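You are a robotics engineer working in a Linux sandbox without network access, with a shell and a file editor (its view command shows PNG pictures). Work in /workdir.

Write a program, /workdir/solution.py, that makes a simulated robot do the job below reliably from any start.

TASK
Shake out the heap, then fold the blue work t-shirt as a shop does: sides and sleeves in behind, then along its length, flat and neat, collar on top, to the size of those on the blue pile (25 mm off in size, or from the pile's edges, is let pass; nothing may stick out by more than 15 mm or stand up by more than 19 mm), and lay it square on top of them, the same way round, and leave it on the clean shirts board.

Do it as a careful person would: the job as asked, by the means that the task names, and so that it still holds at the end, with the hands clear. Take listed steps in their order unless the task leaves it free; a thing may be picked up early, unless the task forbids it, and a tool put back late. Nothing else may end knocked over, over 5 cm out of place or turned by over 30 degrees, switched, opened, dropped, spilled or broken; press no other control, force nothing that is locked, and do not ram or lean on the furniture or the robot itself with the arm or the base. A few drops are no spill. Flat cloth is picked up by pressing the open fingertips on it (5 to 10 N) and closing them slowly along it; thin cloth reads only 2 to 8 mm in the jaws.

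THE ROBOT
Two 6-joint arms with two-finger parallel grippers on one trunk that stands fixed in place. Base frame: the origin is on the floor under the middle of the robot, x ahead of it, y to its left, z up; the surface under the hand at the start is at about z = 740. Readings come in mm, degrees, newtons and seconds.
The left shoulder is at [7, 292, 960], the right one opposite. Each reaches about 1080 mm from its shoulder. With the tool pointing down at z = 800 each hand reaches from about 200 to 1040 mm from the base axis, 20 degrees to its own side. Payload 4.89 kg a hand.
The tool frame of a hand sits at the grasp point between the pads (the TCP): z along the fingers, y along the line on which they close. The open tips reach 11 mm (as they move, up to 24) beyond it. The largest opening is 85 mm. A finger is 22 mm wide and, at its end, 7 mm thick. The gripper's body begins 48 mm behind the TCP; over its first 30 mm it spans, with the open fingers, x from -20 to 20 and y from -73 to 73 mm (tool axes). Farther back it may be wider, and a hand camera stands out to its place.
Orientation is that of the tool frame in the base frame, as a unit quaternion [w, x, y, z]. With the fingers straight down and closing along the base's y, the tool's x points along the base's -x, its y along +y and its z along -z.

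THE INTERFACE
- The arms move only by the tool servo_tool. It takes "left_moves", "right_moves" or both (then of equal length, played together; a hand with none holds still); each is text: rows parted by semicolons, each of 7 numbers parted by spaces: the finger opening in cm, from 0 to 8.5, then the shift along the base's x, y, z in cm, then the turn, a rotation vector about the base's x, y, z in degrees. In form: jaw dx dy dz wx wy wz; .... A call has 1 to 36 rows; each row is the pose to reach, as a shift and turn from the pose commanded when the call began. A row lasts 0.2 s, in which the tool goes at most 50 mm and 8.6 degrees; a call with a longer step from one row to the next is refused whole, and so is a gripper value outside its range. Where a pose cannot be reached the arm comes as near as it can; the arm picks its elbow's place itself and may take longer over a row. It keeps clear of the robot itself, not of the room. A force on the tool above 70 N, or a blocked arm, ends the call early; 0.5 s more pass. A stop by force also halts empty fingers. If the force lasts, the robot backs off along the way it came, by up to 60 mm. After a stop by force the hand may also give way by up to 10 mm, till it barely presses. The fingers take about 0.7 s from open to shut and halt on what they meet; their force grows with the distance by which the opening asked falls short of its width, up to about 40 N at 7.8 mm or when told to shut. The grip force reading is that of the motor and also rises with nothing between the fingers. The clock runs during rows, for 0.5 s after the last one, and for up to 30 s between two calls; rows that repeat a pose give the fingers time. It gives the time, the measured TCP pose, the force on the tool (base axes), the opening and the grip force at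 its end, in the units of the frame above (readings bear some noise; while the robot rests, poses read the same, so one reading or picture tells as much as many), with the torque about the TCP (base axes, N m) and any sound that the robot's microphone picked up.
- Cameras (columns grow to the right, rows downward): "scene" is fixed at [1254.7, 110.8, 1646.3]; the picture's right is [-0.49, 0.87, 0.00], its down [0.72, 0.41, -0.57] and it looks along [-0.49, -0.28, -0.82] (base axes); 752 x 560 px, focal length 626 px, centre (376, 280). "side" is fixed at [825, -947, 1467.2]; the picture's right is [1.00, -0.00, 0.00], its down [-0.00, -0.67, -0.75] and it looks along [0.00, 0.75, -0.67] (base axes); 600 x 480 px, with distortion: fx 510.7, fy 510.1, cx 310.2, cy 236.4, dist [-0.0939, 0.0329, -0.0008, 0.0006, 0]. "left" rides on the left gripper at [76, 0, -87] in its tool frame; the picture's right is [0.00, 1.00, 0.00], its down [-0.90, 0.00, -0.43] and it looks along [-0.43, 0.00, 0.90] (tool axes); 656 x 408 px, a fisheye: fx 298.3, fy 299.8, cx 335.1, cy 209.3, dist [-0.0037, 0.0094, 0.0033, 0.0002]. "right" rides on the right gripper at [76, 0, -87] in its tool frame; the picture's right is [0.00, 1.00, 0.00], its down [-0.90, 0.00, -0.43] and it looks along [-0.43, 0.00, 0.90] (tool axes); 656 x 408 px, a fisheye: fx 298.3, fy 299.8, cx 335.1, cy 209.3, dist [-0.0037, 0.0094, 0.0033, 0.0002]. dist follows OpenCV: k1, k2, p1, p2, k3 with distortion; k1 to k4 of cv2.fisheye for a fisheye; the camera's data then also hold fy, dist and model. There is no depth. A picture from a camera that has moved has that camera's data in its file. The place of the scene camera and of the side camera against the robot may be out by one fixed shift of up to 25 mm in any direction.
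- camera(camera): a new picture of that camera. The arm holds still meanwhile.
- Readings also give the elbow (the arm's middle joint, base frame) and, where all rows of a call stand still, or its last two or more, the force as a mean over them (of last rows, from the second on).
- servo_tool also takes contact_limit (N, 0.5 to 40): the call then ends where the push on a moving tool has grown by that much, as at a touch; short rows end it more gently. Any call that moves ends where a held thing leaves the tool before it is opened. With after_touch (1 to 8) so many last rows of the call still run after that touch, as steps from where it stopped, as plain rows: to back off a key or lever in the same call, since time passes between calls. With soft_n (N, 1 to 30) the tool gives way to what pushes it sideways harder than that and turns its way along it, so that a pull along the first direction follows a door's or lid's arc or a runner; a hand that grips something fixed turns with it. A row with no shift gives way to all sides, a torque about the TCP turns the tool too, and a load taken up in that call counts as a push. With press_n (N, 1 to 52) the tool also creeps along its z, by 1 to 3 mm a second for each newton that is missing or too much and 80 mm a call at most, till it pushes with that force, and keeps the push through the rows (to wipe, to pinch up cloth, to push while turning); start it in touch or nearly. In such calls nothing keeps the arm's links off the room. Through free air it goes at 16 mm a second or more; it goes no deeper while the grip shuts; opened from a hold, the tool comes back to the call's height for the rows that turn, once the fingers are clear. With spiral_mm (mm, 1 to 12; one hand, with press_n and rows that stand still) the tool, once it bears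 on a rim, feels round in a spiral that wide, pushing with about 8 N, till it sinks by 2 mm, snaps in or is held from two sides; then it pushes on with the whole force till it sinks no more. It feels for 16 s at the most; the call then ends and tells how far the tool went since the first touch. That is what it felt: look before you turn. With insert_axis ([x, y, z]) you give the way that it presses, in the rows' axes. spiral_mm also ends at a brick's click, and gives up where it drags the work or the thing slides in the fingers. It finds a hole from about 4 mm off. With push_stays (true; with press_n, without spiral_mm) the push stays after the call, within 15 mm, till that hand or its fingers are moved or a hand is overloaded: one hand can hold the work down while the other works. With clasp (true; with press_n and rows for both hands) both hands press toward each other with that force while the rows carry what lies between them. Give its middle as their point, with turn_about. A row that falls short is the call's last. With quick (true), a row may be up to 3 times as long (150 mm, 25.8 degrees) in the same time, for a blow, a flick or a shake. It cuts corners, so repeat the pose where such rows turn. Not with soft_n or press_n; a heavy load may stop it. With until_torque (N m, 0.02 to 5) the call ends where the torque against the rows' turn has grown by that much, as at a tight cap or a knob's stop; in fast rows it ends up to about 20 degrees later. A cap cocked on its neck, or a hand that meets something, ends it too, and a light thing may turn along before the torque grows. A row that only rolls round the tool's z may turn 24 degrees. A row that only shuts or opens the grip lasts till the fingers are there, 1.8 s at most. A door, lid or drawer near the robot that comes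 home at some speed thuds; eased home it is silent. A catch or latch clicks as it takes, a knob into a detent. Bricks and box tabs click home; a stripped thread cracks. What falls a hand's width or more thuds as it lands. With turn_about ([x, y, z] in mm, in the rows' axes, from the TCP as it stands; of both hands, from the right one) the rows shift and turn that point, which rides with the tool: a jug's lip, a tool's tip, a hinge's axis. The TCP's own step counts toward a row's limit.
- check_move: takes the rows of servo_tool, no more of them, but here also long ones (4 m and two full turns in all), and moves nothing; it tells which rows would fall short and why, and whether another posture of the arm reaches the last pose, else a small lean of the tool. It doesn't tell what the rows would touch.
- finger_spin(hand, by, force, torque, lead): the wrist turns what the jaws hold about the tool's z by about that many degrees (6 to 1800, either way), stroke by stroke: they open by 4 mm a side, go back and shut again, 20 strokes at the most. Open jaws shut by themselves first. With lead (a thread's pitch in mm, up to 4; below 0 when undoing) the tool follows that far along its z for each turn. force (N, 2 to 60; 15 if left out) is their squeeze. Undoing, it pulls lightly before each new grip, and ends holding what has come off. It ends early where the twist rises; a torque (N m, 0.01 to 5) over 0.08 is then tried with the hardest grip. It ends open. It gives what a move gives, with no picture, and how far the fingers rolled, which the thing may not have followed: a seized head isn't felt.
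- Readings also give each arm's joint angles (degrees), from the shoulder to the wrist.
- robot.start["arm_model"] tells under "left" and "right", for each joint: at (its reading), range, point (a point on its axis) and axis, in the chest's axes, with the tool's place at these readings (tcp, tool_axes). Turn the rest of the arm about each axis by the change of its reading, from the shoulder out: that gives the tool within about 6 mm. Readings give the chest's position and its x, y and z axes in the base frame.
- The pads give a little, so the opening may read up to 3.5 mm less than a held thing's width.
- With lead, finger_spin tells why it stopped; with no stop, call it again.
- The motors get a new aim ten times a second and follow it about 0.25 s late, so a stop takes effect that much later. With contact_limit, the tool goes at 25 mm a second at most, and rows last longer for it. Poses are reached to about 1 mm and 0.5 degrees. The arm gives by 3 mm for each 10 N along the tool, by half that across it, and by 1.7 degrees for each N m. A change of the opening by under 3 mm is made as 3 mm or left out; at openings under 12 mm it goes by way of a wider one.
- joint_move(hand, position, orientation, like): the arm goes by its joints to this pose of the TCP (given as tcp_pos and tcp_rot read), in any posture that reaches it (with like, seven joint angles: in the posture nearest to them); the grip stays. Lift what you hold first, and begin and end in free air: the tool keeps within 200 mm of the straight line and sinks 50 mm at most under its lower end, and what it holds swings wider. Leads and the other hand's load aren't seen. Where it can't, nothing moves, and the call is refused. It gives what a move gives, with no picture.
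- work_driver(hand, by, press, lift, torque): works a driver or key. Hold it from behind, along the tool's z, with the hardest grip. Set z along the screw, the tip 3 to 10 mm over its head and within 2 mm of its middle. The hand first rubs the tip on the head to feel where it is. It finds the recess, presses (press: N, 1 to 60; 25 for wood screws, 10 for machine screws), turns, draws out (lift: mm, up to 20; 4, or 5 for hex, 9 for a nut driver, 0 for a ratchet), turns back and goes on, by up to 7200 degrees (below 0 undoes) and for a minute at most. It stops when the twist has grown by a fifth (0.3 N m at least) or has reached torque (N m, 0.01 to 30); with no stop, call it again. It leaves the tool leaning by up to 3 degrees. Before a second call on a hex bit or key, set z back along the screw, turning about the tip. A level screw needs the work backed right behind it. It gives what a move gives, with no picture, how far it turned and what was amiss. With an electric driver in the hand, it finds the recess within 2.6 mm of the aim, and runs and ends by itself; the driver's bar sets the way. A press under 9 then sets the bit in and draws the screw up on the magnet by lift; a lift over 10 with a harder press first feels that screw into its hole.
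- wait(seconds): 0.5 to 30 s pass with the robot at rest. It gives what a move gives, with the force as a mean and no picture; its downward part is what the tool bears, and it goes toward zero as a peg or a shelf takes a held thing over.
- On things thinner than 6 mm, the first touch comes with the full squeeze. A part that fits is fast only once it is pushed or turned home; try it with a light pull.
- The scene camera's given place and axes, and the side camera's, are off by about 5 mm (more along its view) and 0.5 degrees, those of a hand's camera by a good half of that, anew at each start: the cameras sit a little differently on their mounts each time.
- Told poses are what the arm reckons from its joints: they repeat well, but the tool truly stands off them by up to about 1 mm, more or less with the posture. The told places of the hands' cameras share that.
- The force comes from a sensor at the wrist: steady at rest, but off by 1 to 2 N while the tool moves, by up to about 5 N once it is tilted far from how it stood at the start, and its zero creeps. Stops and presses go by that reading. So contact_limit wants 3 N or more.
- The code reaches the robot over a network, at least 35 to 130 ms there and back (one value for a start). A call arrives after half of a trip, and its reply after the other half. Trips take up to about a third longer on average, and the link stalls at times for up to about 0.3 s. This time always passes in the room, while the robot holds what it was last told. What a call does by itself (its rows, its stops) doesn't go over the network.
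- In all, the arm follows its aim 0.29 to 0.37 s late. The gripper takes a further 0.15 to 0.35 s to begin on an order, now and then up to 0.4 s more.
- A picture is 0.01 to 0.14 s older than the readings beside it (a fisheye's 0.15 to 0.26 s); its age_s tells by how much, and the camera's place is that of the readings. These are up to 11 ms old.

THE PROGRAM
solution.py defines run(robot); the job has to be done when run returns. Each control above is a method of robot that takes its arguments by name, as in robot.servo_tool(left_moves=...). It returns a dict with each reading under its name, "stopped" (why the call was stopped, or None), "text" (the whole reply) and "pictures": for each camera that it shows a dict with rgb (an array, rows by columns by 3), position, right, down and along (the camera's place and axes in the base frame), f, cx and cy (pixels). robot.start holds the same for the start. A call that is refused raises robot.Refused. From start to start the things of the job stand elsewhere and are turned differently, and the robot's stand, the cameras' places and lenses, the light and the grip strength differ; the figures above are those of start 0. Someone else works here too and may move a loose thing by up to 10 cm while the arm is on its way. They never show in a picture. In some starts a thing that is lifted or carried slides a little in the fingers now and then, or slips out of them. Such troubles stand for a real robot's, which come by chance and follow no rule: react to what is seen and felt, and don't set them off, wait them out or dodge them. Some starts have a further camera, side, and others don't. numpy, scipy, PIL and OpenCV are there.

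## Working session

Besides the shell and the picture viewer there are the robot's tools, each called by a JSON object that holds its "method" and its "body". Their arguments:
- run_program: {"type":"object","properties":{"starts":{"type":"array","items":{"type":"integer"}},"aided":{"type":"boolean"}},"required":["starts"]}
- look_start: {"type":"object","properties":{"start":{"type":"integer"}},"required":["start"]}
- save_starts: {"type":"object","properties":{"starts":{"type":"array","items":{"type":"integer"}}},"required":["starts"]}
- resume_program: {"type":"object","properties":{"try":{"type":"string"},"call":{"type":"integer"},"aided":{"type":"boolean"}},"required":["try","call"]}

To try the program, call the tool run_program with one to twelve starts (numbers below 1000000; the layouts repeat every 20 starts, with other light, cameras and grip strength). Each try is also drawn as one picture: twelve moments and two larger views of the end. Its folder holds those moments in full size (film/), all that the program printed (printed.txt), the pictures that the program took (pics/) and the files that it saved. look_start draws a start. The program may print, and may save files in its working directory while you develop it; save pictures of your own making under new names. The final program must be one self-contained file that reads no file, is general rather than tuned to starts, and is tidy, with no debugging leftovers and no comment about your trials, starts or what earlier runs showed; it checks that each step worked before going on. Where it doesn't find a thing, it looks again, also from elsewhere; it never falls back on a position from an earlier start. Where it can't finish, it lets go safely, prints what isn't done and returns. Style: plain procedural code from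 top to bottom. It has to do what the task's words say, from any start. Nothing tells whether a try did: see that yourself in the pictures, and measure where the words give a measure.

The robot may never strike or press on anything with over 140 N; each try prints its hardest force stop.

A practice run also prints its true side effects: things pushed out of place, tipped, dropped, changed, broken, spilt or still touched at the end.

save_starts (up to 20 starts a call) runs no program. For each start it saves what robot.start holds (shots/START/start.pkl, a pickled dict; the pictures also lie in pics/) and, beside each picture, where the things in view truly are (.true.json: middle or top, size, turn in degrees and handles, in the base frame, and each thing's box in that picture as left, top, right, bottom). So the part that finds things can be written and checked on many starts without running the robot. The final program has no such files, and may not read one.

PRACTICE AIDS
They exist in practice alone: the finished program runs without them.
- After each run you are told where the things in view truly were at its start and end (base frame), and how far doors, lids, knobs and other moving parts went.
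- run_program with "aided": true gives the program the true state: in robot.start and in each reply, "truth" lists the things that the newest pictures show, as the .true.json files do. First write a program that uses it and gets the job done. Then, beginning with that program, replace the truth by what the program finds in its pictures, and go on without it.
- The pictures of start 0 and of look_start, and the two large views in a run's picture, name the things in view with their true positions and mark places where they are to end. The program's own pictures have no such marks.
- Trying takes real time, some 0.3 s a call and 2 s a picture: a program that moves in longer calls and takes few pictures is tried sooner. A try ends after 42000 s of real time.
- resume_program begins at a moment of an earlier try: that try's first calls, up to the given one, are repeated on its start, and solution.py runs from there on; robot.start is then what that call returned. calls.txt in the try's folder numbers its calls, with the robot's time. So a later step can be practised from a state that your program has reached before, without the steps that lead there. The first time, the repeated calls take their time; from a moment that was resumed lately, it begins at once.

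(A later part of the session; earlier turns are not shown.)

```bash
cd /workdir; cat dev/mock.py; cat sim/world.py; cat sim/x.py
```

```text
"""kinematic stand-in: checks rows for step size, reach, table and arm-arm clearance"""
import numpy as np, pickle, copy
from scipy.spatial.transform import Rotation as Rot
SIDE={'left':1,'right':-1}
def skeleton(h,P,R,w):
    B=np.array([60,SIDE[h]*420,960.]); z=R[:,2]; W=P-242*z-B; r=max(np.hypot(*W[:2]),135)
    az=np.arctan2(W[1],W[0])+SIDE[h]*np.arcsin(134/r); e=np.array([np.cos(az),np.sin(az),0]); n=np.array([-e[1],e[0],0])
    a=np.cross(z,n); bend=np.degrees(np.arcsin(min(1,np.linalg.norm(a)))); a/=np.linalg.norm(a); w2=W-100*a
    u,v=w2@e,w2[2]; d=np.hypot(u,v); roll=np.degrees(np.arctan2(R[:,0]@np.cross(a,z),-R[:,0]@a))
    dd=min(d,816.9); al=np.arctan2(v,u)+np.arccos(np.clip((425**2+dd*dd-392**2)/(2*425*dd),-1,1))
    el=425*(np.cos(al)*e+np.sin(al)*np.array([0,0,1.])); o=-SIDE[h]*n
    caps=[(B+138*o,B+el+138*o,60),(B+el+7*o,B+w2-127*o,48),(B+w2-170*o,B+w2,45),(B+w2-45*a,B+W,45),(B+W-45*z,P-100*z,45),(P-87*z,P-87*z+80*R[:,0],22),
          (P-65*z-R[:,1]*45,P-65*z+R[:,1]*45,22)]+[(P-40*z+s*R[:,1]*(w/2+8),P+5*z+s*R[:,1]*(w/2+4),6) for s in(1,-1)]
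    return d,roll,bend,90-np.degrees(al),caps
def pts(caps):
    t=np.linspace(0,1,9)[:,None]
    return np.vstack([a+(b-a)*t for a,b,r in caps]),np.repeat([r for a,b,r in caps],9)
class Refused(Exception): pass
class Mock:
    Refused=Refused
    def __init__(s,k):
        s.start=pickle.load(open(f'/workdir/shots/{k}/start.pkl','rb')); s.t=0; s.n=0; s.k=k
        s.p={h:np.array(s.start[h+'_tcp_pos']) for h in SIDE}; s.R={h:np.diag([-1.,1,-1]) for h in SIDE}; s.w={h:85. for h in SIDE}; s.roll={}
        s.start['truth']=s.truth()
    def truth(s): return []
    def step(s,dt,kw): pass
    def width(s,h): return max(s.w[h],3.)
    def reply(s,stopped=None,pics=None):
        r={'t':round(s.t,2),'stopped':stopped,'text':stopped or 't: 0','pictures':pics or {},'truth':s.truth()}
        for h in SIDE:
            x,y,z,w=Rot.from_matrix(s.R[h]).as_quat()
            r.update({h+'_tcp_pos':list(s.p[h]),h+'_tcp_rot':[w,x,y,z],h+'_wrist_force':[0,0,0],h+'_width':round(s.width(h),1),h+'_finger_force':5.,h+'_ft_torque':[0,0,0]})
        return r
    def servo_tool(s,**kw):
        s.n+=1; rows={h:np.array([r.split() for r in kw[h+'_moves'].split(';')],float) for h in SIDE if h+'_moves' in kw}
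        n=len(next(iter(rows.values()))); assert 1<=n<=36 and all(len(r)==n for r in rows.values()); q=3 if kw.get('quick') else 1
        assert not(kw.get('quick') and kw.get('press_n'))
        p0=copy.deepcopy(s.p); R0=copy.deepcopy(s.R); warn={}; stop=None
        for i in range(n):
            s.prev=(copy.deepcopy(s.p),copy.deepcopy(s.R),dict(s.w))
            for h,r in rows.items():
                p=p0[h]+10*r[i,1:4]; R=Rot.from_rotvec(r[i,4:],degrees=True).as_matrix()@R0[h]; assert 0<=r[i,0]<=8.5
                assert np.linalg.norm(p-s.p[h])<=50*q+.01,('step',s.n,i,h); assert np.degrees(Rot.from_matrix(R@s.R[h].T).magnitude())<=8.6*q,('turn',s.n,i,h)
                s.p[h],s.R[h],s.w[h]=p,R,10*r[i,0]
            P={}
            for h in SIDE:
                d,roll,bend,sh,caps=skeleton(h,s.p[h],s.R[h],s.w[h]); P[h]=pts(caps); c,r=P[h]
                def W(k,v,big):
                    if (h,k) not in warn or (v>warn[h,k][0])==big: warn[h,k]=(round(float(v)),i)
                if d>812: W('reach',d,True)
                if d<230: W('close',d,False)
                if abs(roll)>172 or abs(roll-s.roll.get(h,roll))>90: W('roll',abs(roll),True)
                s.roll[h]=roll
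                if bend<15: W('singular',bend,False)
                gap=np.hypot(np.maximum(585-c[:,0],0),np.maximum(c[:,2]-740,0))-r
                if gap[:-18].min()<8: W('table%d'%(gap[:-18].argmin()//9),gap[:-18].min(),False)
                g=(np.hypot(np.maximum(c[:,0]-170,0),np.maximum(abs(c[:,2]-770)-30,0))-r)[9:]
                if g.min()<20: W('beam',g.min(),False)
            D=np.linalg.norm(P['left'][0][:,None]-P['right'][0][None],axis=2)-P['left'][1][:,None]-P['right'][1][None]
            if D.min()<30: W('arms%d-%d'%tuple(v//9 for v in np.unravel_index(D.argmin(),D.shape)),D.min(),False)
            s.t+=.2; stop=s.step(.2,kw)
            if stop: break
        s.prev=(copy.deepcopy(s.p),copy.deepcopy(s.R),dict(s.w)); s.t+=.5; s.step(.5,{})
        if warn: print('WARN call',s.n,'of',n,'rows',warn,{h:np.round(s.p[h]).tolist() for h in rows})
        return s.reply(stop)
    def camera(s,camera):
        s.n+=1; return s.reply(pics={camera:s.start['pictures'][camera]})
    def wait(s,seconds):
        s.n+=1; s.t+=seconds; s.step(seconds,{}); return s.reply()
"""stand-in robot with my cloth model and a plain renderer"""
import sys; sys.path[:0]=['/workdir/sim','/workdir/dev']
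from cloth import *; from mock import *; from geo import project
import json
TEX=np.zeros((700,800),np.uint8); cv2.putText(TEX,'CHAIR REPAIRS',(310,305),0,.8,255,3); cv2.polylines(TEX,[np.array([[425,150],[420,215],[375,215],[400,215],[400,255],[370,268],[400,255],[430,268]])],0,255,9)
RIB=np.zeros((700,800),np.uint8); cv2.ellipse(RIB,(400,0),(78,72),0,0,180,255,3); cv2.ellipse(RIB,(400,0),(98,92),0,0,180,255,2)
SEAM=np.zeros((700,800),np.uint8)
for g in(1,-1): cv2.line(SEAM,(400+g*208,65),(400+g*237,272),255,2)
def rays(p):
    h,w=p['rgb'].shape[:2]; u,v=np.meshgrid((np.arange(w)-p['cx'])/p['f'],(np.arange(h)-p['cy'])/p.get('fy',p['f']))
    if p.get('model')=='fisheye':
        r=np.hypot(u,v)+1e-9; t=r.copy(); k=p['dist']
        for _ in range(4): q=t*t; t=r/(1+q*(k[0]+q*(k[1]+q*(k[2]+q*k[3]))))
        u,v,z=u/r*np.sin(t),v/r*np.sin(t),np.cos(t)
    else: z=np.ones_like(u)
    d=u[...,None]*p['right']+v[...,None]*p['down']+z[...,None]*p['along']; return d/np.linalg.norm(d,axis=2,keepdims=True)
def view(eye,at,w=480,h=400,f=520,up=(0,0,1)):
    a=np.subtract(at,eye)*1.; a/=np.linalg.norm(a); r=np.cross(a,up); r/=np.linalg.norm(r)
    return dict(rgb=np.zeros((h,w,3)),position=np.array(eye,float),along=a,right=r,down=np.cross(a,r),f=f,cx=w/2,cy=h/2)
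PILE=np.array([(-186,-143),(153,-143),(186,-78),(173,0),(186,78),(153,143),(-186,143)],np.float32)
class World(Mock):
    def __init__(s,k,**kw):
        s.c=Cloth(**kw); s.c.flat((900,0),90); s.grip={h:[] for h in SIDE}; s.F={h:np.zeros(3) for h in SIDE}; s.film=[]; s.every=0; s.still=0; s.all_layers=True
        th=[t for f in('scene','side') for t in(json.load(open(f'/workdir/shots/{k}/pics/000_{f}.true.json'))['things'] if f in pickle.load(open(f'/workdir/shots/{k}/start.pkl','rb'))['pictures'] else [])]
        b=[t for t in th if 'board' in t['name']][0]; s.board=[*b['top'][:2],(b['yaw']+180)%180-90]
        super().__init__(k); s.q={h:s.p[h].copy() for h in SIDE}; s.Q=copy.deepcopy(s.R); s.ww=dict(s.w); s.hist=[]; s.tf=0
    def truth(s):
        c=s.c; P=c.x[:,:3]
        return [dict(name='blue work t-shirt',centre=P.mean(0).tolist(),top_z=int(P[:,2].max()),lies_open=0,neck=c.at(0,13).tolist(),own_corners=[c.at(*p).tolist() for p in[(237,650),(-237,650),(-347,160),(347,160)]])]
    def width(s,h): return max(s.ww[h],3.) if s.grip[h] else s.ww[h]
    def reply(s,*a,**k):
        r=super().reply(*a,**k)
        for h in SIDE: r[h+'_wrist_force']=list(s.F[h]); r[h+'_finger_force']=38. if s.w[h]<1 else 0.
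        return r
    def take(s,h):
        P,R,w=s.q[h],s.Q[h],s.ww[h]; out=[]; tip=P+R[:,2]*(24.2-57+np.sqrt(57**2-(w/2-5)**2)); floor=740
        a=np.radians(s.board[2]); d=tip[:2]-s.board[:2]
        if abs(d@(np.cos(a),np.sin(a)))<186 and abs(d@(-np.sin(a),np.cos(a)))<143: floor=788
        if tip[2]<floor+22:
            for e in(8,-8):
                for f in(0,.8,-.8):
                    o=tip+R[:,1]*f*w/2+R[:,0]*e; o[2]=floor+45; hits=s.c.ray(o,np.array([0,0,-1.]),0,46)
                    for j,(t,i,b) in enumerate(hits):
                        up=s.c.h*(len(hits)-j-.5); out.append([i,b,None,np.array([e,np.sign(f)*(up+3),20-(w*.36+up if f==0 else 0)]),5000 if f==0 else 60])
        else:
            for e in(8,-8):
                for z in(18,0):
                    hits=s.c.ray(P+R[:,0]*e+R[:,2]*z,R[:,1],-w/2,w/2)
                    for j,(t,i,b) in enumerate(hits): out.append([i,b,None,np.array([e,(j-(len(hits)-1)/2)*s.c.h,z]),5000])
        for g in out: g[2]=R.T@(np.array(g[1])@s.c.x[s.c.T[g[0]],:3]-P)
        s.grip[h]=out; s.w0=getattr(s,'w0',{}); s.w0[h]=w
    def step(s,dt,kw):
        c=s.c; n=round(dt/.003); x,y,a=s.board; c.boxes=c.boxes[:2]+[((x,y,729),a,(198,153,20),.5),((x-8*np.cos(np.radians(a)),y-8*np.sin(np.radians(a)),748),a,(190,147,40),c.mu)]
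        p0,R0,_=s.prev; rv={h:Rot.from_matrix(s.R[h]@R0[h].T).as_rotvec() for h in SIDE}; F={h:0 for h in SIDE}
        for i0 in range(0,n,5):
            m=min(5,n-i0); u=(i0+m)/n; Gi=[];Gw=[];A=[];B=[];own=[]
            def spots(h):
                f=min(1,s.ww[h]/s.w0[h]); f=np.array([f,f,1-np.sqrt(1-f*f)]); return np.array([s.q[h]+s.Q[h]@(g[2]*f+g[3]*(1-f)) for g in s.grip[h]])
            for h in SIDE:
                if s.w[h]<s.ww[h]-1 and not s.grip[h] and s.w[h]<12 and s.ww[h]>12: s.take(h)
                if s.w[h]>12 and s.grip[h] and s.ww[h]>8: s.grip[h]=[]; s.still=0
                if s.grip[h]: A+=list(spots(h))
                k=1-np.exp(-m*.003/.09); s.q[h]=s.q[h]+k*(p0[h]+u*(s.p[h]-p0[h])-s.q[h]); aim=cv2.Rodrigues(rv[h]*u)[0]@R0[h]
                s.Q[h]=cv2.Rodrigues(cv2.Rodrigues(aim@s.Q[h].T)[0]*k)[0]@s.Q[h]; s.ww[h]+=np.clip(s.w[h]-s.ww[h],-(60 if s.grip[h] else 120)*m*.003,120*m*.003)
                if s.grip[h]: B+=list(spots(h)); Gi+=[c.T[g[0]] for g in s.grip[h]]; Gw+=[(*g[1],g[4]/c.m) for g in s.grip[h]]; own+=[h]*len(s.grip[h])
            Gv=(np.array(B)-A)/(m*.003) if A else np.zeros((0,3))
            if abs(Gv).max(initial=0)>1 or np.percentile(abs(c.v),99)>12: s.still=0
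            s.still+=m*.003
            if s.still<.4:
                a=(i32(Gi).reshape(-1,3),v4(np.reshape(Gw,(-1,4))),v4(np.reshape(A,(-1,3))),v4(Gv))
                for _ in range(m): f=c.step(*a)
                for h in SIDE: s.F[h]=s.F[h]*.8+.2*f[[o==h for o in own]].sum(0) if own else np.zeros(3)
        if s.every and s.t-s.tf>=s.every-.01: s.tf=s.t; s.film.append((s.t,c.x.copy(),copy.deepcopy(s.q),copy.deepcopy(s.Q),list(s.board)))
    def draw(s,p,frame=None,tint=True):
        c=s.c; _,x,q,Q,board=frame or (0,c.x,s.q,s.Q,s.board); d=rays(p); o=p['position']; H,Wd=d.shape[:2]; im=np.zeros((H,Wd,3),np.float32); im[:]=(170,160,140); zb=np.full((H,Wd),1e5,np.float32)
        def plane(ax,v,col,inside=lambda P:True):
            t=(v-o[ax])/(d[...,ax]+1e-12); m=(t>0)&(t<zb)&inside(o+t[...,None]*d); im[m]=col; zb[m]=t[m]
        plane(2,0,(32,38,62)); plane(0,1400,(195,210,220)); plane(2,740,(150,155,150),lambda P:(abs(P[...,0]-985)<400)&(abs(P[...,1])<760))
        a=np.radians(board[2]); M=np.array([[np.cos(a),-np.sin(a)],[np.sin(a),np.cos(a)]])
        plane(2,749,(215,170,110),lambda P:(abs((P[...,:2]-board[:2])@M)<(195,150)).all(-1))
        def pile(P):
            l=(P[...,:2]-board[:2])@M+(8,0); v=abs(l[...,1]); return (l[...,0]>-186)&(v<143)&(l[...,0]<np.interp(v,[0,78,143],[173,186,153]))
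        for z in(755,766,777): plane(2,z,(25,45,80),pile)
        plane(2,788,(62,104,156),pile)
        uv,ok=project(p,x[:,:3]); P=v4(np.c_[uv,np.where(ok,np.linalg.norm(x[:,:3]-o,axis=1),0)]); N=np.zeros((c.n,3)); tn=np.cross(x[c.T[:,1],:3]-x[c.T[:,0],:3],x[c.T[:,2],:3]-x[c.T[:,0],:3])
        for k in range(3): np.add.at(N,c.T[:,k],tn)
        N/=np.linalg.norm(N,axis=1,keepdims=True)+1e-9; out=aligned((H*Wd,4)); idb=np.full(H*Wd,-1,np.int32); z0=zb.copy()
        raster(P,v4(np.c_[c.uv,abs(N@(.3,.35,.887))]),c.T,len(c.T),zb,out,idb,Wd,H); m=idb>=0; A=out[m]; front=idb[m]%2==0
        col=np.where(front[:,None]|(not tint),(62,104,156),(60,135,130)); ij=(np.clip(A[:,1],0,699).astype(int),np.clip(400-A[:,0],0,799).astype(int))
        outer=front&(c.layer[idb[m]//2]==0); col[outer&(TEX[ij]>0)]=235; col[(outer&(RIB[ij]>0))|(SEAM[ij]>0)]=(45,75,115); im.reshape(-1,3)[m]=col*(.55+.5*A[:,2:3])
        if tint: u=out[:,:2].reshape(H,Wd,2); im[((cv2.dilate(u,np.ones((2,2)))-cv2.erode(u,np.ones((2,2)))).max(2)>22)&m.reshape(H,Wd)]*=.5
        im=np.clip(im,0,255).astype(np.uint8)
        for h in SIDE:
            for g in(1,-1):
                w=(s.ww[h] if frame is None else 4)/2+4; e,ok=project(p,[q[h]+Q[h]@(0,g*w,20),q[h]+Q[h]@(0,g*(w+8),-48)])
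                if ok.all(): cv2.line(im,*[tuple(v) for v in e.astype(int).tolist()],(25,25,25),int(np.clip(12*p['f']/np.linalg.norm(q[h]-o),2,40)))
        return im
    def camera(s,camera):
        s.n+=1; p=dict(s.start['pictures'][camera])
        if camera in SIDE:
            R=s.Q[camera]; p.update(position=s.q[camera]+R@(76,0,-87),right=R[:,1],down=R@(-.903,0,-.43),along=R@(-.43,0,.903))
        p['rgb']=cv2.GaussianBlur(s.draw(p,tint=False),(0,0),.8); return s.reply(pics={camera:p})
    def shots(s,frame=None,kinds='tf'):
        V={'t':view((850,200,2400),(850,200,740),f=760,w=520,h=340,up=(1,0,0)),'f':view((-1200,200,1500),(650,200,1100),f=760,w=520,h=340),'s':view((750,2300,1250),(750,200,1000),f=1000,w=520,h=340),'p':view((760,-245,2000),(760,-245,788),f=900,w=520,h=340,up=(0,1,0))}
        return [s.draw(V[k],frame)[:,:,::-1].copy() for k in kinds]
def f_(p): return p['f']
import sys,time,os; sys.path[:0]=['/workdir/sim','/workdir/dev']; os.chdir('/tmp')
from world import *; from mont import mont
def put(W,h,p,R,w):
    W.p[h]=np.array(p,float); W.q[h]=W.p[h].copy(); W.R[h]=R; W.Q[h]=R.copy(); W.w[h]=W.ww[h]=w; W.roll.pop(h,0)
KEYS='p q R Q w ww grip w0 board t'.split()
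def save(W,f): pickle.dump((W.c.x.copy(),{k:getattr(W,k,{}) for k in KEYS}),open(f'/tmp/{f}.pkl','wb'))
def load(W,f):
    x,d=pickle.load(open(f'/tmp/{f}.pkl','rb')); W.c.x[:]=x; W.c.v[:]=0; W.still=0; W.roll={}
    for k in d: setattr(W,k,d[k])
def label(ims,t):
    cv2.putText(ims[0],str(t),(5,40),0,.6,(0,0,255),1); return ims
def corners(): return np.array(truth()['own_corners'],float)
def sync(): S.last=W.reply(); S.jaw={h:W.w[h]/10 for h in HANDS}
def measure(W):
    P=W.c.x[:,:3].astype(float); (c,(a,b),ang)=cv2.minAreaRect(P[:,:2].astype(np.float32)); z=P[:,2]
    return f'rect {a:.0f}x{b:.0f} @{c[0]:.0f},{c[1]:.0f} ang {ang:.0f} x {P[:,0].min():.0f}..{P[:,0].max():.0f} y {P[:,1].min():.0f}..{P[:,1].max():.0f} z {z.min():.0f}..{z.max():.0f}'
def under(W):
    x=W.c.x.copy(); z0=x[:,2].min(); c=(x[:,:2].max(0)+x[:,:2].min(0))/2; x[:,2]=1400-(x[:,2]-z0); x[:,0]=2*c[0]-x[:,0]
    return W.draw(view((*c,2700),(*c,1400),f=900,w=520,h=340,up=(1,0,0)),(0,x,{h:np.zeros(3) for h in SIDE},W.Q,W.board))[:,:,::-1].copy()
def over(W):
    x=W.c.x; c=(x[:,:2].max(0)+x[:,:2].min(0))/2
    return W.draw(view((*c,2040),(*c,740),f=900,w=520,h=340,up=(1,0,0)))[:,:,::-1].copy()
```

```bash
cd /workdir; cat sim/cloth.py; cat dev/geo.py dev/tops.py dev/mont.py; cat /tmp/t3.py /tmp/t5.py /tmp/t6.py; ls /tmp/*.py /tmp/*.pkl
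```

```text
"""my own rough cloth model (mm, s, kg, mN) for designing motions"""
import numpy as np, cv2
from scipy.spatial import Delaunay
from jit import jit, aligned
def v4(a):
    a=np.asarray(a,float); o=aligned((len(a),4)); o[:,:a.shape[1]]=a; return o
def i32(a): return np.ascontiguousarray(a,np.int32)
@jit
def advance(x:'V',v:'V',n:'i',E:'I',L:'V',ne:'i',Bi:'I',Bk:'V',nb:'i',acc:'V',Ci:'I',Cw:'V',Cn:'V',nc:'i',Gi:'I',Gw:'V',Gp:'V',Gv:'V',Gf:'V',ng:'i',box:'V',nbox:'i',dt:'f',ks:'f',kd:'f',h:'f',mu:'f',ns:'i',nrm:'V',air:'f'):
    for i in range(n):
        q=dot(v[i],nrm[i])
        acc[i]=(0,0,-9810)-v[i]*0.35-nrm[i]*(q*(abs(q)+300.)*air)
    for j in range(nb):
        k=j*4
        a=Bi[k]; b=Bi[k+1]; c=Bi[k+2]; d=Bi[k+3]; w=Bk[j]
        u=(x[b]-x[a]+(v[b]-v[a])*0.004)*Y(w)+(x[c]-x[a]+(v[c]-v[a])*0.004)*Z(w)+(x[d]-x[a]+(v[d]-v[a])*0.004)*W(w)
        acc[a]-=u*X(w); acc[b]-=u*Y(w); acc[c]-=u*Z(w); acc[d]-=u*W(w)
    for it in range(ns):
        for i in range(n): v[i]+=acc[i]*dt
        for j in range(ne):
            a=E[j*2]; b=E[j*2+1]
            u=x[b]-x[a]; l=sqrt(sq(u)); u=u/l
            l-=L[j]; u=u*(max(l,l*0.12)*ks+dot(v[b]-v[a],u)*kd)
            v[a]+=u; v[b]-=u
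        for j in range(nc):
            k=j*4
            a=Ci[k]; b=Ci[k+1]; c=Ci[k+2]; d=Ci[k+3]; w=Cw[j]; m=Cn[j]
            g=dot((x[b]-x[a])*Y(w)+(x[c]-x[a])*Z(w)+(x[d]-x[a])*W(w),m)-h
            if g>1.2: continue
            u=v[a]*X(w)+v[b]*Y(w)+v[c]*Z(w)+v[d]*W(w); q=dot(u,m)
            if g<0.: g=g*0.06
            p=-g/dt-q
            if p>0.:
                u=u-m*q; l=sqrt(sq(u))+0.0001
                u=(m*p-u*min(1.,mu*p/l))/(sq(w)+W(w)*W(w))
                v[a]+=u*X(w); v[b]+=u*Y(w); v[c]+=u*Z(w); v[d]+=u*W(w)
        for j in range(ng):
            k=j*3
            a=Gi[k]; b=Gi[k+1]; c=Gi[k+2]; w=Gw[j]; Gp[j]+=Gv[j]*dt
            u=(Gp[j]-x[a]*X(w)-x[b]*Y(w)-x[c]*Z(w))*(0.15/dt)+(Gv[j]-v[a]*X(w)-v[b]*Y(w)-v[c]*Z(w))*0.3
            u=u*min(1.,dt*W(w)/(sqrt(sq(u))+0.001)); Gf[j]+=u; v[a]+=u*X(w); v[b]+=u*Y(w); v[c]+=u*Z(w)
        for j in range(nbox):
            o=box[j*5]; ex=box[j*5+1]; ey=box[j*5+2]; sz=box[j*5+3]; bm=box[j*5+4]; top=Z(o)+Z(sz)+3.
            for i in range(n):
                if Z(x[i])>top: continue
                u=x[i]-o; r=dot(u,ex)*(1,0,0)+dot(u,ey)*(0,1,0)+Z(u)*(0,0,1); e=max(abs(r)-sz+W(sz),0.); l=sqrt(sq(e))+0.0001; g=l-W(sz)-1.
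                if g>1.5: continue
                e=e*r/(abs(r)+0.0001)/l; m=ex*X(e)+ey*Y(e)+(0,0,1)*Z(e)
                if g<0.: g=g*0.06
                q=dot(v[i],m); p=-g/dt-q
                if p>0.:
                    u=v[i]-m*q; l=sqrt(sq(u))+0.0001
                    v[i]+=m*p-u*min(1.,bm*p/l)
        for i in range(n): x[i]+=v[i]*dt
    return 0
@jit
def edges(x:'V',E:'I',mid:'V',key:'F',ne:'i',far:'f',span:'f',Ci:'I',Cw:'V',Cn:'V',nc:'i',cap:'i'):
    for i in range(ne):
        o=mid[i]; lim=key[i]+W(o)+span+far; r=W(o)+far; a=E[i*2]; b=E[i*2+1]; p=x[b]-x[a]; pp=sq(p)
        for j in range(i+1,ne):
            if key[j]>lim: break
            q=mid[j]; t=r+W(q)
            if sq(q-o)>t*t: continue
            c=E[j*2]; d=E[j*2+1]
            if a==c or a==d or b==c or b==d: continue
            q=x[d]-x[c]; u=x[a]-x[c]; pq=dot(p,q); qq=sq(q); den=pp*qq-pq*pq
            if den<0.004*pp*qq: continue
            s=(pq*dot(q,u)-qq*dot(p,u))/den
            if s<-0.08 or s>1.08: continue
            t=(pp*dot(q,u)-pq*dot(p,u))/den
            if t<-0.08 or t>1.08: continue
            u=u+p*s-q*t; l=sqrt(sq(u))
            if l<far and l>0.02 and nc<cap:
                k=nc*4; Ci[k]=a; Ci[k+1]=b; Ci[k+2]=c; Ci[k+3]=d; Cn[nc]=u/l
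                Cw[nc]=(1.-s)*(1,0,0)+s*(0,1,0)+(t-1.)*(0,0,1)-t*Cw[cap]; nc+=1
    return nc
@jit
def faces(x:'V',T:'I',mid:'V',lo:'I',hi:'I',order:'I',xs:'V',nt:'i',far:'f',Ci:'I',Cw:'V',Cn:'V',nc:'i',cap:'i'):
    for i in range(nt):
        o=mid[i]; r=W(o)+far; r=r*r; b=T[i*3]; c=T[i*3+1]; d=T[i*3+2]; p=x[c]-x[b]; q=x[d]-x[b]; m=cross(p,q); mm=sq(m)+0.001; l=sqrt(mm)
        for j in range(lo[i],hi[i]):
            if sq(xs[j]-o)>r: continue
            a=order[j]
            if a==b or a==c or a==d: continue
            u=x[a]-x[b]; g=dot(u,m)/l
            if abs(g)>far: continue
            s=dot(cross(u,q),m)/mm; t=dot(cross(p,u),m)/mm
            if s>-0.08 and t>-0.08 and s+t<1.08 and abs(g)>0.02 and nc<cap:
                k=nc*4; Ci[k]=a; Ci[k+1]=b; Ci[k+2]=c; Ci[k+3]=d; Cn[nc]=m*(g/abs(g)/l)
                Cw[nc]=(1,0,0)+(s+t-1.)*(0,1,0)-s*(0,0,1)-t*Cw[cap]; nc+=1
    return nc
@jit
def prep(x:'V',E:'I',ne:'i',T:'I',nt:'i',em:'V',tm:'V',nrm:'V',n:'i',w:'V'):
    for i in range(ne):
        p=x[E[i*2]]; q=x[E[i*2+1]]; em[i]=(p+q)*0.5+w[0]*(0.55*sqrt(sq(p-q)))
    for i in range(n): nrm[i]=0.
    for i in range(nt):
        a=T[i*3]; b=T[i*3+1]; c=T[i*3+2]; o=(x[a]+x[b]+x[c])/3.; tm[i]=o+w[0]*sqrt(max(max(sq(x[a]-o),sq(x[b]-o)),sq(x[c]-o)))
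        p=cross(x[b]-x[a],x[c]-x[a]); nrm[a]+=p; nrm[b]+=p; nrm[c]+=p
    for i in range(n): nrm[i]=nrm[i]/sqrt(sq(nrm[i])+0.01)
    return 0
@jit
def raster(P:'V',A:'V',T:'I',nt:'i',zb:'F',out:'V',idb:'I',w:'i',h:'i'):
    for i in range(nt):
        a=P[T[i*3]]; b=P[T[i*3+1]]; c=P[T[i*3+2]]
        if min(min(Z(a),Z(b)),Z(c))<1.: continue
        lo=max(min(min(a,b),c),0.); hi=max(max(a,b),c)+1.; p=b-a; q=c-a; den=X(p)*Y(q)-Y(p)*X(q)
        if abs(den)<0.0001: continue
        for j in range(int(Y(lo)),int(min(Y(hi),h*1.))):
            for k in range(int(X(lo)),int(min(X(hi),w*1.))):
                u=k*1.-X(a); v=j*1.-Y(a); s=(u*Y(q)-v*X(q))/den; t=(X(p)*v-Y(p)*u)/den
                if s>=0. and t>=0. and s+t<=1.:
                    z=Z(a)+s*Z(p)+t*Z(q); m=j*w+k
                    if z<zb[m]:
                        zb[m]=z; out[m]=A[T[i*3]]*(1.-s-t)+A[T[i*3+1]]*s+A[T[i*3+2]]*t; idb[m]=i*2
                        if den>0.: idb[m]+=1
    return 0
HALF=[((0,13),0),((40,10),0),((78,0),1),((208,65),1),((372,177),0),((288,293),1),((237.5,272),1),((237.5,650),0),((0,650),0)]
class Cloth:
    def __init__(s,layers=1,cell=22,ks=170.,bend=2.5,mu=.6,mut=.6,mass=.17,air=.0012):
        pts=[];seam=[]
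        for i,((a,sa),(b,_)) in enumerate(zip(HALF,HALF[1:])):
            n=max(1,round(np.hypot(*np.subtract(a,b))/cell))
            for k in range(n): pts.append(np.add(a,np.subtract(b,a)*k/n)); seam.append(sa or (k==0 and i>0 and HALF[i-1][1]))
        pts=np.array(pts); rim=np.vstack([pts,[[0,650]],pts[:0:-1]*[-1,1]]); seam=seam+[0]+seam[:0:-1]; poly=rim.astype(np.float32)
        g=[(u+(j%2)*cell/2,v) for j,v in enumerate(np.arange(650,0,-cell*.866)) for u in np.arange(-20,20)*cell]
        uv=np.vstack([rim]+[p for p in g if cv2.pointPolygonTest(poly,p,True)>cell*.55]); T=Delaunay(uv).simplices
        for _ in range(8):
            acc=np.zeros_like(uv); c=np.zeros(len(uv))
            for k in range(3): np.add.at(acc,T[:,k],uv[T].mean(1)); np.add.at(c,T[:,k],1)
            uv[len(rim):]=(acc/c[:,None])[len(rim):]; T=Delaunay(uv).simplices
            T=T[[cv2.pointPolygonTest(poly,tuple(p),True)>1 for p in uv[T].mean(1)]]
        s.layer=np.zeros(len(T),int); s.side=np.zeros(len(uv)); sets=[T]
        if layers==2:
            sm=np.zeros(len(uv),bool); sm[:len(rim)]=seam; mp=np.arange(len(uv)); mp[~sm]=len(uv)+np.arange((~sm).sum())
            s.side=np.r_[np.where(sm,0,1),-np.ones((~sm).sum())]; uv=np.vstack([uv,uv[~sm]]); sets.append(mp[T]); s.layer=np.repeat([0,1],len(T)); T=np.vstack(sets)
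        s.layers=layers; s.uv=uv; s.T=i32(T); s.n=len(uv); s.m=mass/s.n; E=set(); Bi=[];Bk=[]
        def cot(a,b): return (a@b)/abs(a[0]*b[1]-a[1]*b[0])
        for tr in sets:
            d={}
            for t in tr:
                for k in range(3): d.setdefault(tuple(sorted((t[k],t[k-1]))),[]).append(t[k-2])
            E|=set(d)
            for (a,b),o in d.items():
                if len(o)==2:
                    c,e=o; e0,e1,e2,e3,e4=uv[b]-uv[a],uv[c]-uv[a],uv[e]-uv[a],uv[c]-uv[b],uv[e]-uv[b]
                    c1,c2,c3,c4=cot(e0,e1),cot(e0,e2),cot(-e0,e3),cot(-e0,e4); A=(abs(e0[0]*e1[1]-e0[1]*e1[0])+abs(e0[0]*e2[1]-e0[1]*e2[0]))/2
                    Bi.append((a,b,c,e)); Bk.append(np.array([c3+c4,c1+c2,-c1-c3,-c2-c4])*np.sqrt(bend*2/layers/A/s.m))
        s.E=i32(sorted(E)); s.L=v4(np.repeat(np.linalg.norm(uv[s.E[:,0]]-uv[s.E[:,1]],axis=1)[:,None],4,1)); s.Bi=i32(Bi); s.Bk=v4(Bk)
        s.k=ks*2/layers; s.dt=min(4e-4,.6*np.sqrt(s.m/s.k)); s.ns=int(np.ceil(.003/s.dt)); s.dt=.003/s.ns; s.h=3.6/layers; s.mu=mu; s.air=air
        s.x=aligned((s.n,4)); s.v=aligned((s.n,4)); s.acc=aligned((s.n,4)); s.nrm=aligned((s.n,4)); s.cap=60000
        s.Ci=np.zeros(s.cap*4,np.int32); s.Cw=aligned((s.cap+1,4)); s.Cw[-1,3]=1; s.Cn=aligned((s.cap,4)); s.em=aligned((len(s.E),4)); s.tm=aligned((len(T),4)); s.es=aligned((len(s.E),4)); s.xs=aligned((s.n,4))
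        s.mut=mut; s.boxes=[((985,0,690),0,(400,760,50),mut),((900,0,-50),0,(3000,3000,50),mut)]
    def flat(s,origin,down,z=745,face=1):
        d=np.array([np.cos(np.radians(down)),np.sin(np.radians(down))]); l=np.array([d[1],-d[0]])*face
        s.x[:,:2]=origin+s.uv[:,:1]*l+s.uv[:,1:]*d; s.x[:,2]=z+s.side*face*1.2; s.v[:]=0
    def step(s,Gi,Gw,Gp,Gv):
        prep(s.x,s.E,len(s.E),s.T,len(s.T),s.em,s.tm,s.nrm,s.n,s.Cw[-1:]); ax=np.argmax(np.ptp(s.x[::9],axis=0)); far=s.h+2+min(5,.003*abs(s.v).max())
        o=np.argsort(s.em[:,ax]); s.es[:]=s.em[o]
        nc=edges(s.x,s.E[o],s.es,s.es[:,ax].copy(),len(o),far,s.em[:,3].max(),s.Ci,s.Cw,s.Cn,0,s.cap)
        o=i32(np.argsort(s.x[:,ax])); s.xs[:]=s.x[o]; k=s.xs[:,ax].copy(); r=s.tm[:,3]+far
        nc=faces(s.x,s.T,s.tm,i32(np.searchsorted(k,s.tm[:,ax]-r)),i32(np.searchsorted(k,s.tm[:,ax]+r)),o,s.xs,len(s.T),far,s.Ci,s.Cw,s.Cn,nc,s.cap)
        if getattr(s,'_b',None)!=s.boxes:
            s._b=list(s.boxes); rows=[]
            for c,yaw,sz,mu in s.boxes[::-1]:
                a=np.radians(yaw); rows+=[(*c,0),(np.cos(a),np.sin(a),0,0),(-np.sin(a),np.cos(a),0,0),(*sz,14),(mu,)*4]
            s.box=v4(rows)
        Gf=aligned((len(Gi)+1,4)); s.nc=nc
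        advance(s.x,s.v,s.n,s.E,s.L,len(s.E),s.Bi,s.Bk,len(s.Bi),s.acc,s.Ci,s.Cw,s.Cn,nc,Gi,Gw,Gp,Gv,Gf,len(Gi),s.box,len(s.boxes),s.dt,s.k*s.dt/s.m,.06,s.h,s.mu,s.ns,s.nrm,s.air)
        return -Gf[:-1,:3]*s.m/.003/1000
    def ray(s,o,d,lo,hi):
        P=s.x[:,:3].astype(float)[s.T]; p,q,u=P[:,1]-P[:,0],P[:,2]-P[:,0],o-P[:,0]; h=np.cross(d,q); det=(p*h).sum(1)+1e-9
        a=(u*h).sum(1)/det; g=np.cross(u,p); b=g@d/det; t=(q*g).sum(1)/det; k=np.where((a>=0)&(b>=0)&(a+b<=1)&(t>lo)&(t<hi))[0]
        return [(t[i],i,(1-a[i]-b[i],a[i],b[i])) for i in k[np.argsort(t[k])]]
    def at(s,u,v): return s.x[np.argmin(((s.uv-(u,v))**2).sum(1)),:3].astype(float)
import numpy as np, cv2, pickle, json
def project(p, P):
    P=np.asarray(P,float); d=P-np.asarray(p['position'])
    x=d@np.asarray(p['right']); y=d@np.asarray(p['down']); z=d@np.asarray(p['along'])
    f=p['f']; fy=p.get('fy',f); k=p.get('dist')
    if p.get('model')=='fisheye':
        r=np.hypot(x,y)+1e-9; t=np.arctan2(r,z); t2=t*t
        td=t*(1+t2*(k[0]+t2*(k[1]+t2*(k[2]+t2*k[3]))))
        u=x/r*td; v=y/r*td; ok=t<1.2
    else:
        zz=np.maximum(z,1e-6); u=x/zz; v=y/zz; ok=(z>1)&(u*u+v*v<1.2)
        if k is not None:
            r2=u*u+v*v; g=1+r2*(k[0]+r2*(k[1]+r2*k[4]))
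            u,v=u*g+2*k[2]*u*v+k[3]*(r2+2*u*u), v*g+k[2]*(r2+2*v*v)+2*k[3]*u*v
    return np.stack([p['cx']+f*u,p['cy']+fy*v],-1),ok
def top(p,z=740,x0=400,x1=1500,y0=-1000,y1=1100,s=2.0):
    xs=np.arange(x1,x0,-s); ys=np.arange(y1,y0,-s)
    X,Y=np.meshgrid(xs,ys,indexing='ij')
    uv,ok=project(p,np.stack([X,Y,np.full_like(X,z)],-1))
    uv[~ok]=-10
    return cv2.remap(p['rgb'],uv[...,0].astype(np.float32),uv[...,1].astype(np.float32),cv2.INTER_LINEAR)
def grid(im,x1=1500,y1=1100,s=2.0,step=100):
    im=np.ascontiguousarray(im)
    for x in range(int(x1//step*step),-500,-step):
        r=int((x1-x)/s)
        if r<im.shape[0]:
            cv2.line(im,(0,r),(8,r),(255,255,0),1); cv2.putText(im,str(x),(10,r+4),0,.35,(255,255,0),1)
    for y in range(int(y1//step*step),-1500,-step):
        c=int((y1-y)/s)
        if c<im.shape[1]:
            cv2.line(im,(c,0),(c,8),(255,255,0),1); cv2.putText(im,str(y),(c-12,20),0,.35,(255,255,0),1)
    return im
def loadpic(path):
    p=json.load(open(path[:-4]+'.json')); p['rgb']=cv2.imread(path)[:,:,::-1].copy()
    for k in('position','right','down','along'): p[k]=np.array(p[k])
    return p
import sys,glob; sys.path.insert(0,'/workdir/dev')
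from geo import *; from mont import mont
def tv(f,s=2.0,x0=500,x1=1200,y0=-200,y1=800,z=742):
    im=grid(top(loadpic(f),z,x0,x1,y0,y1,s),x1,y1,s)[:,:,::-1].copy()
    cv2.putText(im,f.replace('runs/','').replace('pics/','')[:-4],(40,40),0,.5,(0,0,255),1); return im
def downpics(run,cam):
    out=[]
    for f in sorted(glob.glob(f'{run}/pics/*_{cam}.png'))[1:]:
        p=json.load(open(f[:-4]+'.json'))
        if p['along'][2]<-.5 and p['position'][2]>1100 and p['position'][2]<1400: out.append(f)
    return out
import sys,cv2,numpy as np,glob
def mont(files,out,cols=4,w=450,rot=False):
    ims=[]
    for f in files:
        im=cv2.imread(f) if isinstance(f,str) else f
        if rot: im=np.ascontiguousarray(np.rot90(im,rot))
        im=cv2.resize(im,(w,int(im.shape[0]*w/im.shape[1])),interpolation=cv2.INTER_AREA)
        if isinstance(f,str): cv2.putText(im,f.replace('runs/','').replace('pics/','').replace('film/','').replace('.png','').replace('_start','s'),(3,12),0,.42,(0,0,255),1)
        ims.append(im)
    H=max(i.shape[0] for i in ims); ims=[np.pad(i,((0,H-i.shape[0]),(0,0),(0,0))) for i in ims]
    while len(ims)%cols: ims.append(ims[0]*0)
    cv2.imwrite(out,np.vstack([np.hstack(ims[k:k+cols]) for k in range(0,len(ims),cols)]))
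if __name__=='__main__':
    mont(sys.argv[5:],sys.argv[1],int(sys.argv[2]),int(sys.argv[3]),int(sys.argv[4]))
exec(open('/workdir/sim/x.py').read()); exec(open('/workdir/dev/lib1.py').read())
NL=int(sys.argv[1]); W=World(12,layers=NL); begin(W); ims=[]
W.c.flat((900,-60),90); R0=ori(0,90); yr,yl=-60+52,-60+632
put(W,'left',(757,yl,764),R0,36); put(W,'right',(757,yr,764),R0,36); sync(); jaws([0,0,0],'left','right')
def both(pts,**k): go(retry=0,left=[(V(x,yl,740+z),turn(Y,-t)@R0) for x,z,t in pts],right=[(V(x,yr,740+z),turn(Y,-t)@R0) for x,z,t in pts],**k)
both([(770,120,0),(800,300,20),(720,540,30),(677,540,30)],hold=3); ims+=W.shots(kinds='fs'); print(corners().round().tolist(),W.F)
both([(677,525,30),(925,290,30)]); ims+=W.shots(kinds='s')
both([(840,250,10),(640,50,0),(620,26,0)]); jaws([3]*3,'left','right'); both([(620,120,0)]); ims+=[over(W),under(W)]; print(measure(W)); save(W,f'strip{NL}')
W.board=[750,-245,0]; P=W.c.x; y0=P[:,1].min(); yp=y0+372; m=abs(P[:,1]-yp)<20; xa,xb=P[m,0].min()+14,P[m,0].max()-14; D=xb-xa
R0=ori(0,0); put(W,'left',(xb,yp,766),R0,36); put(W,'right',(xa,yp,766),R0,36); sync(); jaws([0,0,0],'left','right')
def pair(pts,**k): go(retry=0,**{h:[(V(x,y,740+z)+turn(Z,a)@X*SIDE[h]*D/2,turn(Y,-t)@turn(Z,a)@R0) for x,y,z,a,t in pts] for h in HANDS},**k)
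xm=(xa+xb)/2
pair([(xm,yp,300,0,0),(xm,yp-30,460,0,0),(800,0,460,45,0),(900,-245,460,90,30),(950,-245,460,90,30)],hold=5,step=40); ims+=W.shots(kinds='s')+[W.draw(view((2000,-245,1200),(950,-245,1000),f=600,w=520,h=340))[:,:,::-1]*0+W.draw(view((0,-245,1200),(950,-245,1000),f=600,w=520,h=340))[:,:,::-1]]
pair([(950,-245,435,90,30),(620,-245,110,90,30),(548,-245,75,90,45)],step=40); ims+=W.shots(kinds='s'); jaws([3]*3,'left','right'); pair([(480,-245,150,90,45)]); ims+=[over(W),under(W)]; print(measure(W))
mont(ims,f'/workdir/v/m{NL}.png',5,520)
exec(open('/workdir/sim/x.py').read()); exec(open('/workdir/dev/lib1.py').read())
NL=int(sys.argv[1]); mode=sys.argv[2]; W=World(12,layers=NL); begin(W); ims=[]
load(W,f'strip{NL}'); W.board=[800,-245,0]; P=W.c.x; y0=P[:,1].min(); R0=ori(0,0)
def pair(pts,**k): go(retry=0,**{h:[(V(x,y,740+z)+turn(Z,a)@X*SIDE[h]*D/2,turn(Y,-t)@turn(Z,a)@R0) for x,y,z,a,t in pts] for h in HANDS},**k)
def side(): return W.draw(view((780,-1500,1050),(780,-245,1000),f=900,w=520,h=420))[:,:,::-1].copy()
def front(): return W.draw(view((-200,-245,1200),(950,-245,1050),f=760,w=520,h=420))[:,:,::-1].copy()
yp=y0+(372 if mode=='fold' else 55); m=abs(P[:,1]-yp)<20; xa,xb=P[m,0].min()+16,P[m,0].max()-16; D=xb-xa; xm=(xa+xb)/2
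put(W,'left',(xb,yp,766),R0,36); put(W,'right',(xa,yp,766),R0,36); sync(); jaws([0,0,0],'left','right')
if mode=='fold':
    pair([(xm,yp,300,0,0),(xm,yp-30,480,0,0),(800,0,480,45,0),(900,-245,480,90,0),(965,-245,480,90,0)],hold=8,step=40); ims+=[side(),front()]
    pair([(965,-245,440,90,0),(800,-245,280,90,10)],step=30); ims+=[side()]
    pair([(640,-245,120,90,30),(600,-245,85,90,45)],step=30); ims+=[side()]; jaws([3]*3,'left','right'); pair([(530,-245,160,90,45)])
else:
    pair([(xm,yp+300,330,0,0),(xm,yp+450,720,0,0),(800,100,720,45,0),(880,-245,720,90,0)],hold=8,step=40); ims+=[side(),front()]
    pair([(880,-245,670,90,0),(590,-245,385,90,0)],step=30); ims+=[side()]
    pair([(680,-245,345,90,0),(900,-245,120,90,0),(928,-245,85,90,0)],step=30); ims+=[side()]; jaws([3]*3,'left','right'); pair([(928,-245,260,90,0)])
ims+=[over(W),under(W)]; print(mode,measure(W))
mont(ims,f'/workdir/v/m{mode}.png',6,520)
exec(open('/workdir/sim/x.py').read()); exec(open('/workdir/dev/lib1.py').read())
NL=1; seed=int(sys.argv[1]); W=World(12,layers=NL); begin(W); ims=[]
W.c.flat((1000,-100),90,face=1 if seed%2 else -1); p=W.c.at(-350 if seed%2 else 350,178); put(W,'right',(p[0],p[1],764),ori(0,90),30); sync(); jaws([0,0,0],'right')
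go(step=70,retry=0,right=[((650,-100,1300),),((580,-150,1600),ori(30,45+40*seed))]); shake(['right'],[0,0,-120],2,rest=10)
P=W.c.x[:,:3]; tip=P[P[:,2].argmin()]; print(tip,W.c.uv[P[:,2].argmin()]); ims+=W.shots(kinds='f')
put(W,'left',tip+Z*22-heading(-45)*8,ori(90,-45),85); sync(); jaws([0]*5,'left'); L=np.linalg.norm(pos('left')-pos('right')); print('L',L,len(W.grip['left']))
RL=ori(0,-90); RR=ori(0,90); D=L-20; yr=-100; yl=yr+D
go(step=60,retry=0,left=[((600,330,1000),ori(45,-70)),((620,yl,1300),RL)],right=[((600,-150,1500),ori(10,90)),((620,yr,1300),RR)]); shake(HANDS,[0,0,-80],2,rest=2); ims+=W.shots(kinds='f')
z0=740+1300-W.c.x[:,2].min()
go(step=45,retry=0,left=[((640,yl,z0),),((1000,yl,z0-350),),((1000,yl-30,850),)],right=[((640,yr,z0),),((1000,yr,z0-350),),((1000,yr+30,850),)]); jaws([8.5]*3,'right'); ims+=W.shots(kinds='t'); save(W,f'd{seed}')
A=np.mean([np.array(g[1])@W.c.uv[W.c.T[g[0]]] for g in W.grip['left']],0); sg=np.sign(A[0])
for slack in (0,40):
    load(W,f'd{seed}'); p=W.c.at(sg*190,75); inw=unit(W.c.at(sg*190,150)-p); put(W,'right',(p[0],p[1],764),ori(0,azim(inw)),36); sync(); jaws([0,0,0],'right')
    D=np.hypot(A[0]-sg*190,A[1]-75)-slack
    go('side',step=60,retry=0,left=[(V(850,D,1000),),(V(620,D,1350),)],right=[(V(680,60,1100),RR),(V(620,0,1350),)])
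    shake(HANDS,[0,0,-80],2,rest=2); ims+=label(W.shots(kinds='f'),slack); print(D,corners().round().tolist(),W.F['left'])
    z0=740+1350-W.c.x[:,2].min()
    go('lay',step=45,retry=0,left=[(V(620,D,z0+10),),(V(1030,D,z0-390),),(V(1030,D,800),)],right=[(V(620,0,z0+10),),(V(1030,0,z0-390),),(V(1030,0,800),)])
    jaws([8.5]*4,'left','right'); ims+=W.shots(kinds='t')
mont([i[20:300,20:440] for i in ims],f'/workdir/v/m{seed}.png',7,420)
/tmp/d0.pkl
/tmp/d1.pkl
/tmp/d2.pkl
/tmp/d3.pkl
/tmp/diag1.pkl
/tmp/diag2.pkl
/tmp/r.py
/tmp/strip1.pkl
/tmp/strip2.pkl
/tmp/t1.py
/tmp/t2.py
/tmp/t3.py
/tmp/t4.py
/tmp/t5.py
/tmp/t6.py
/tmp/tj.py
```

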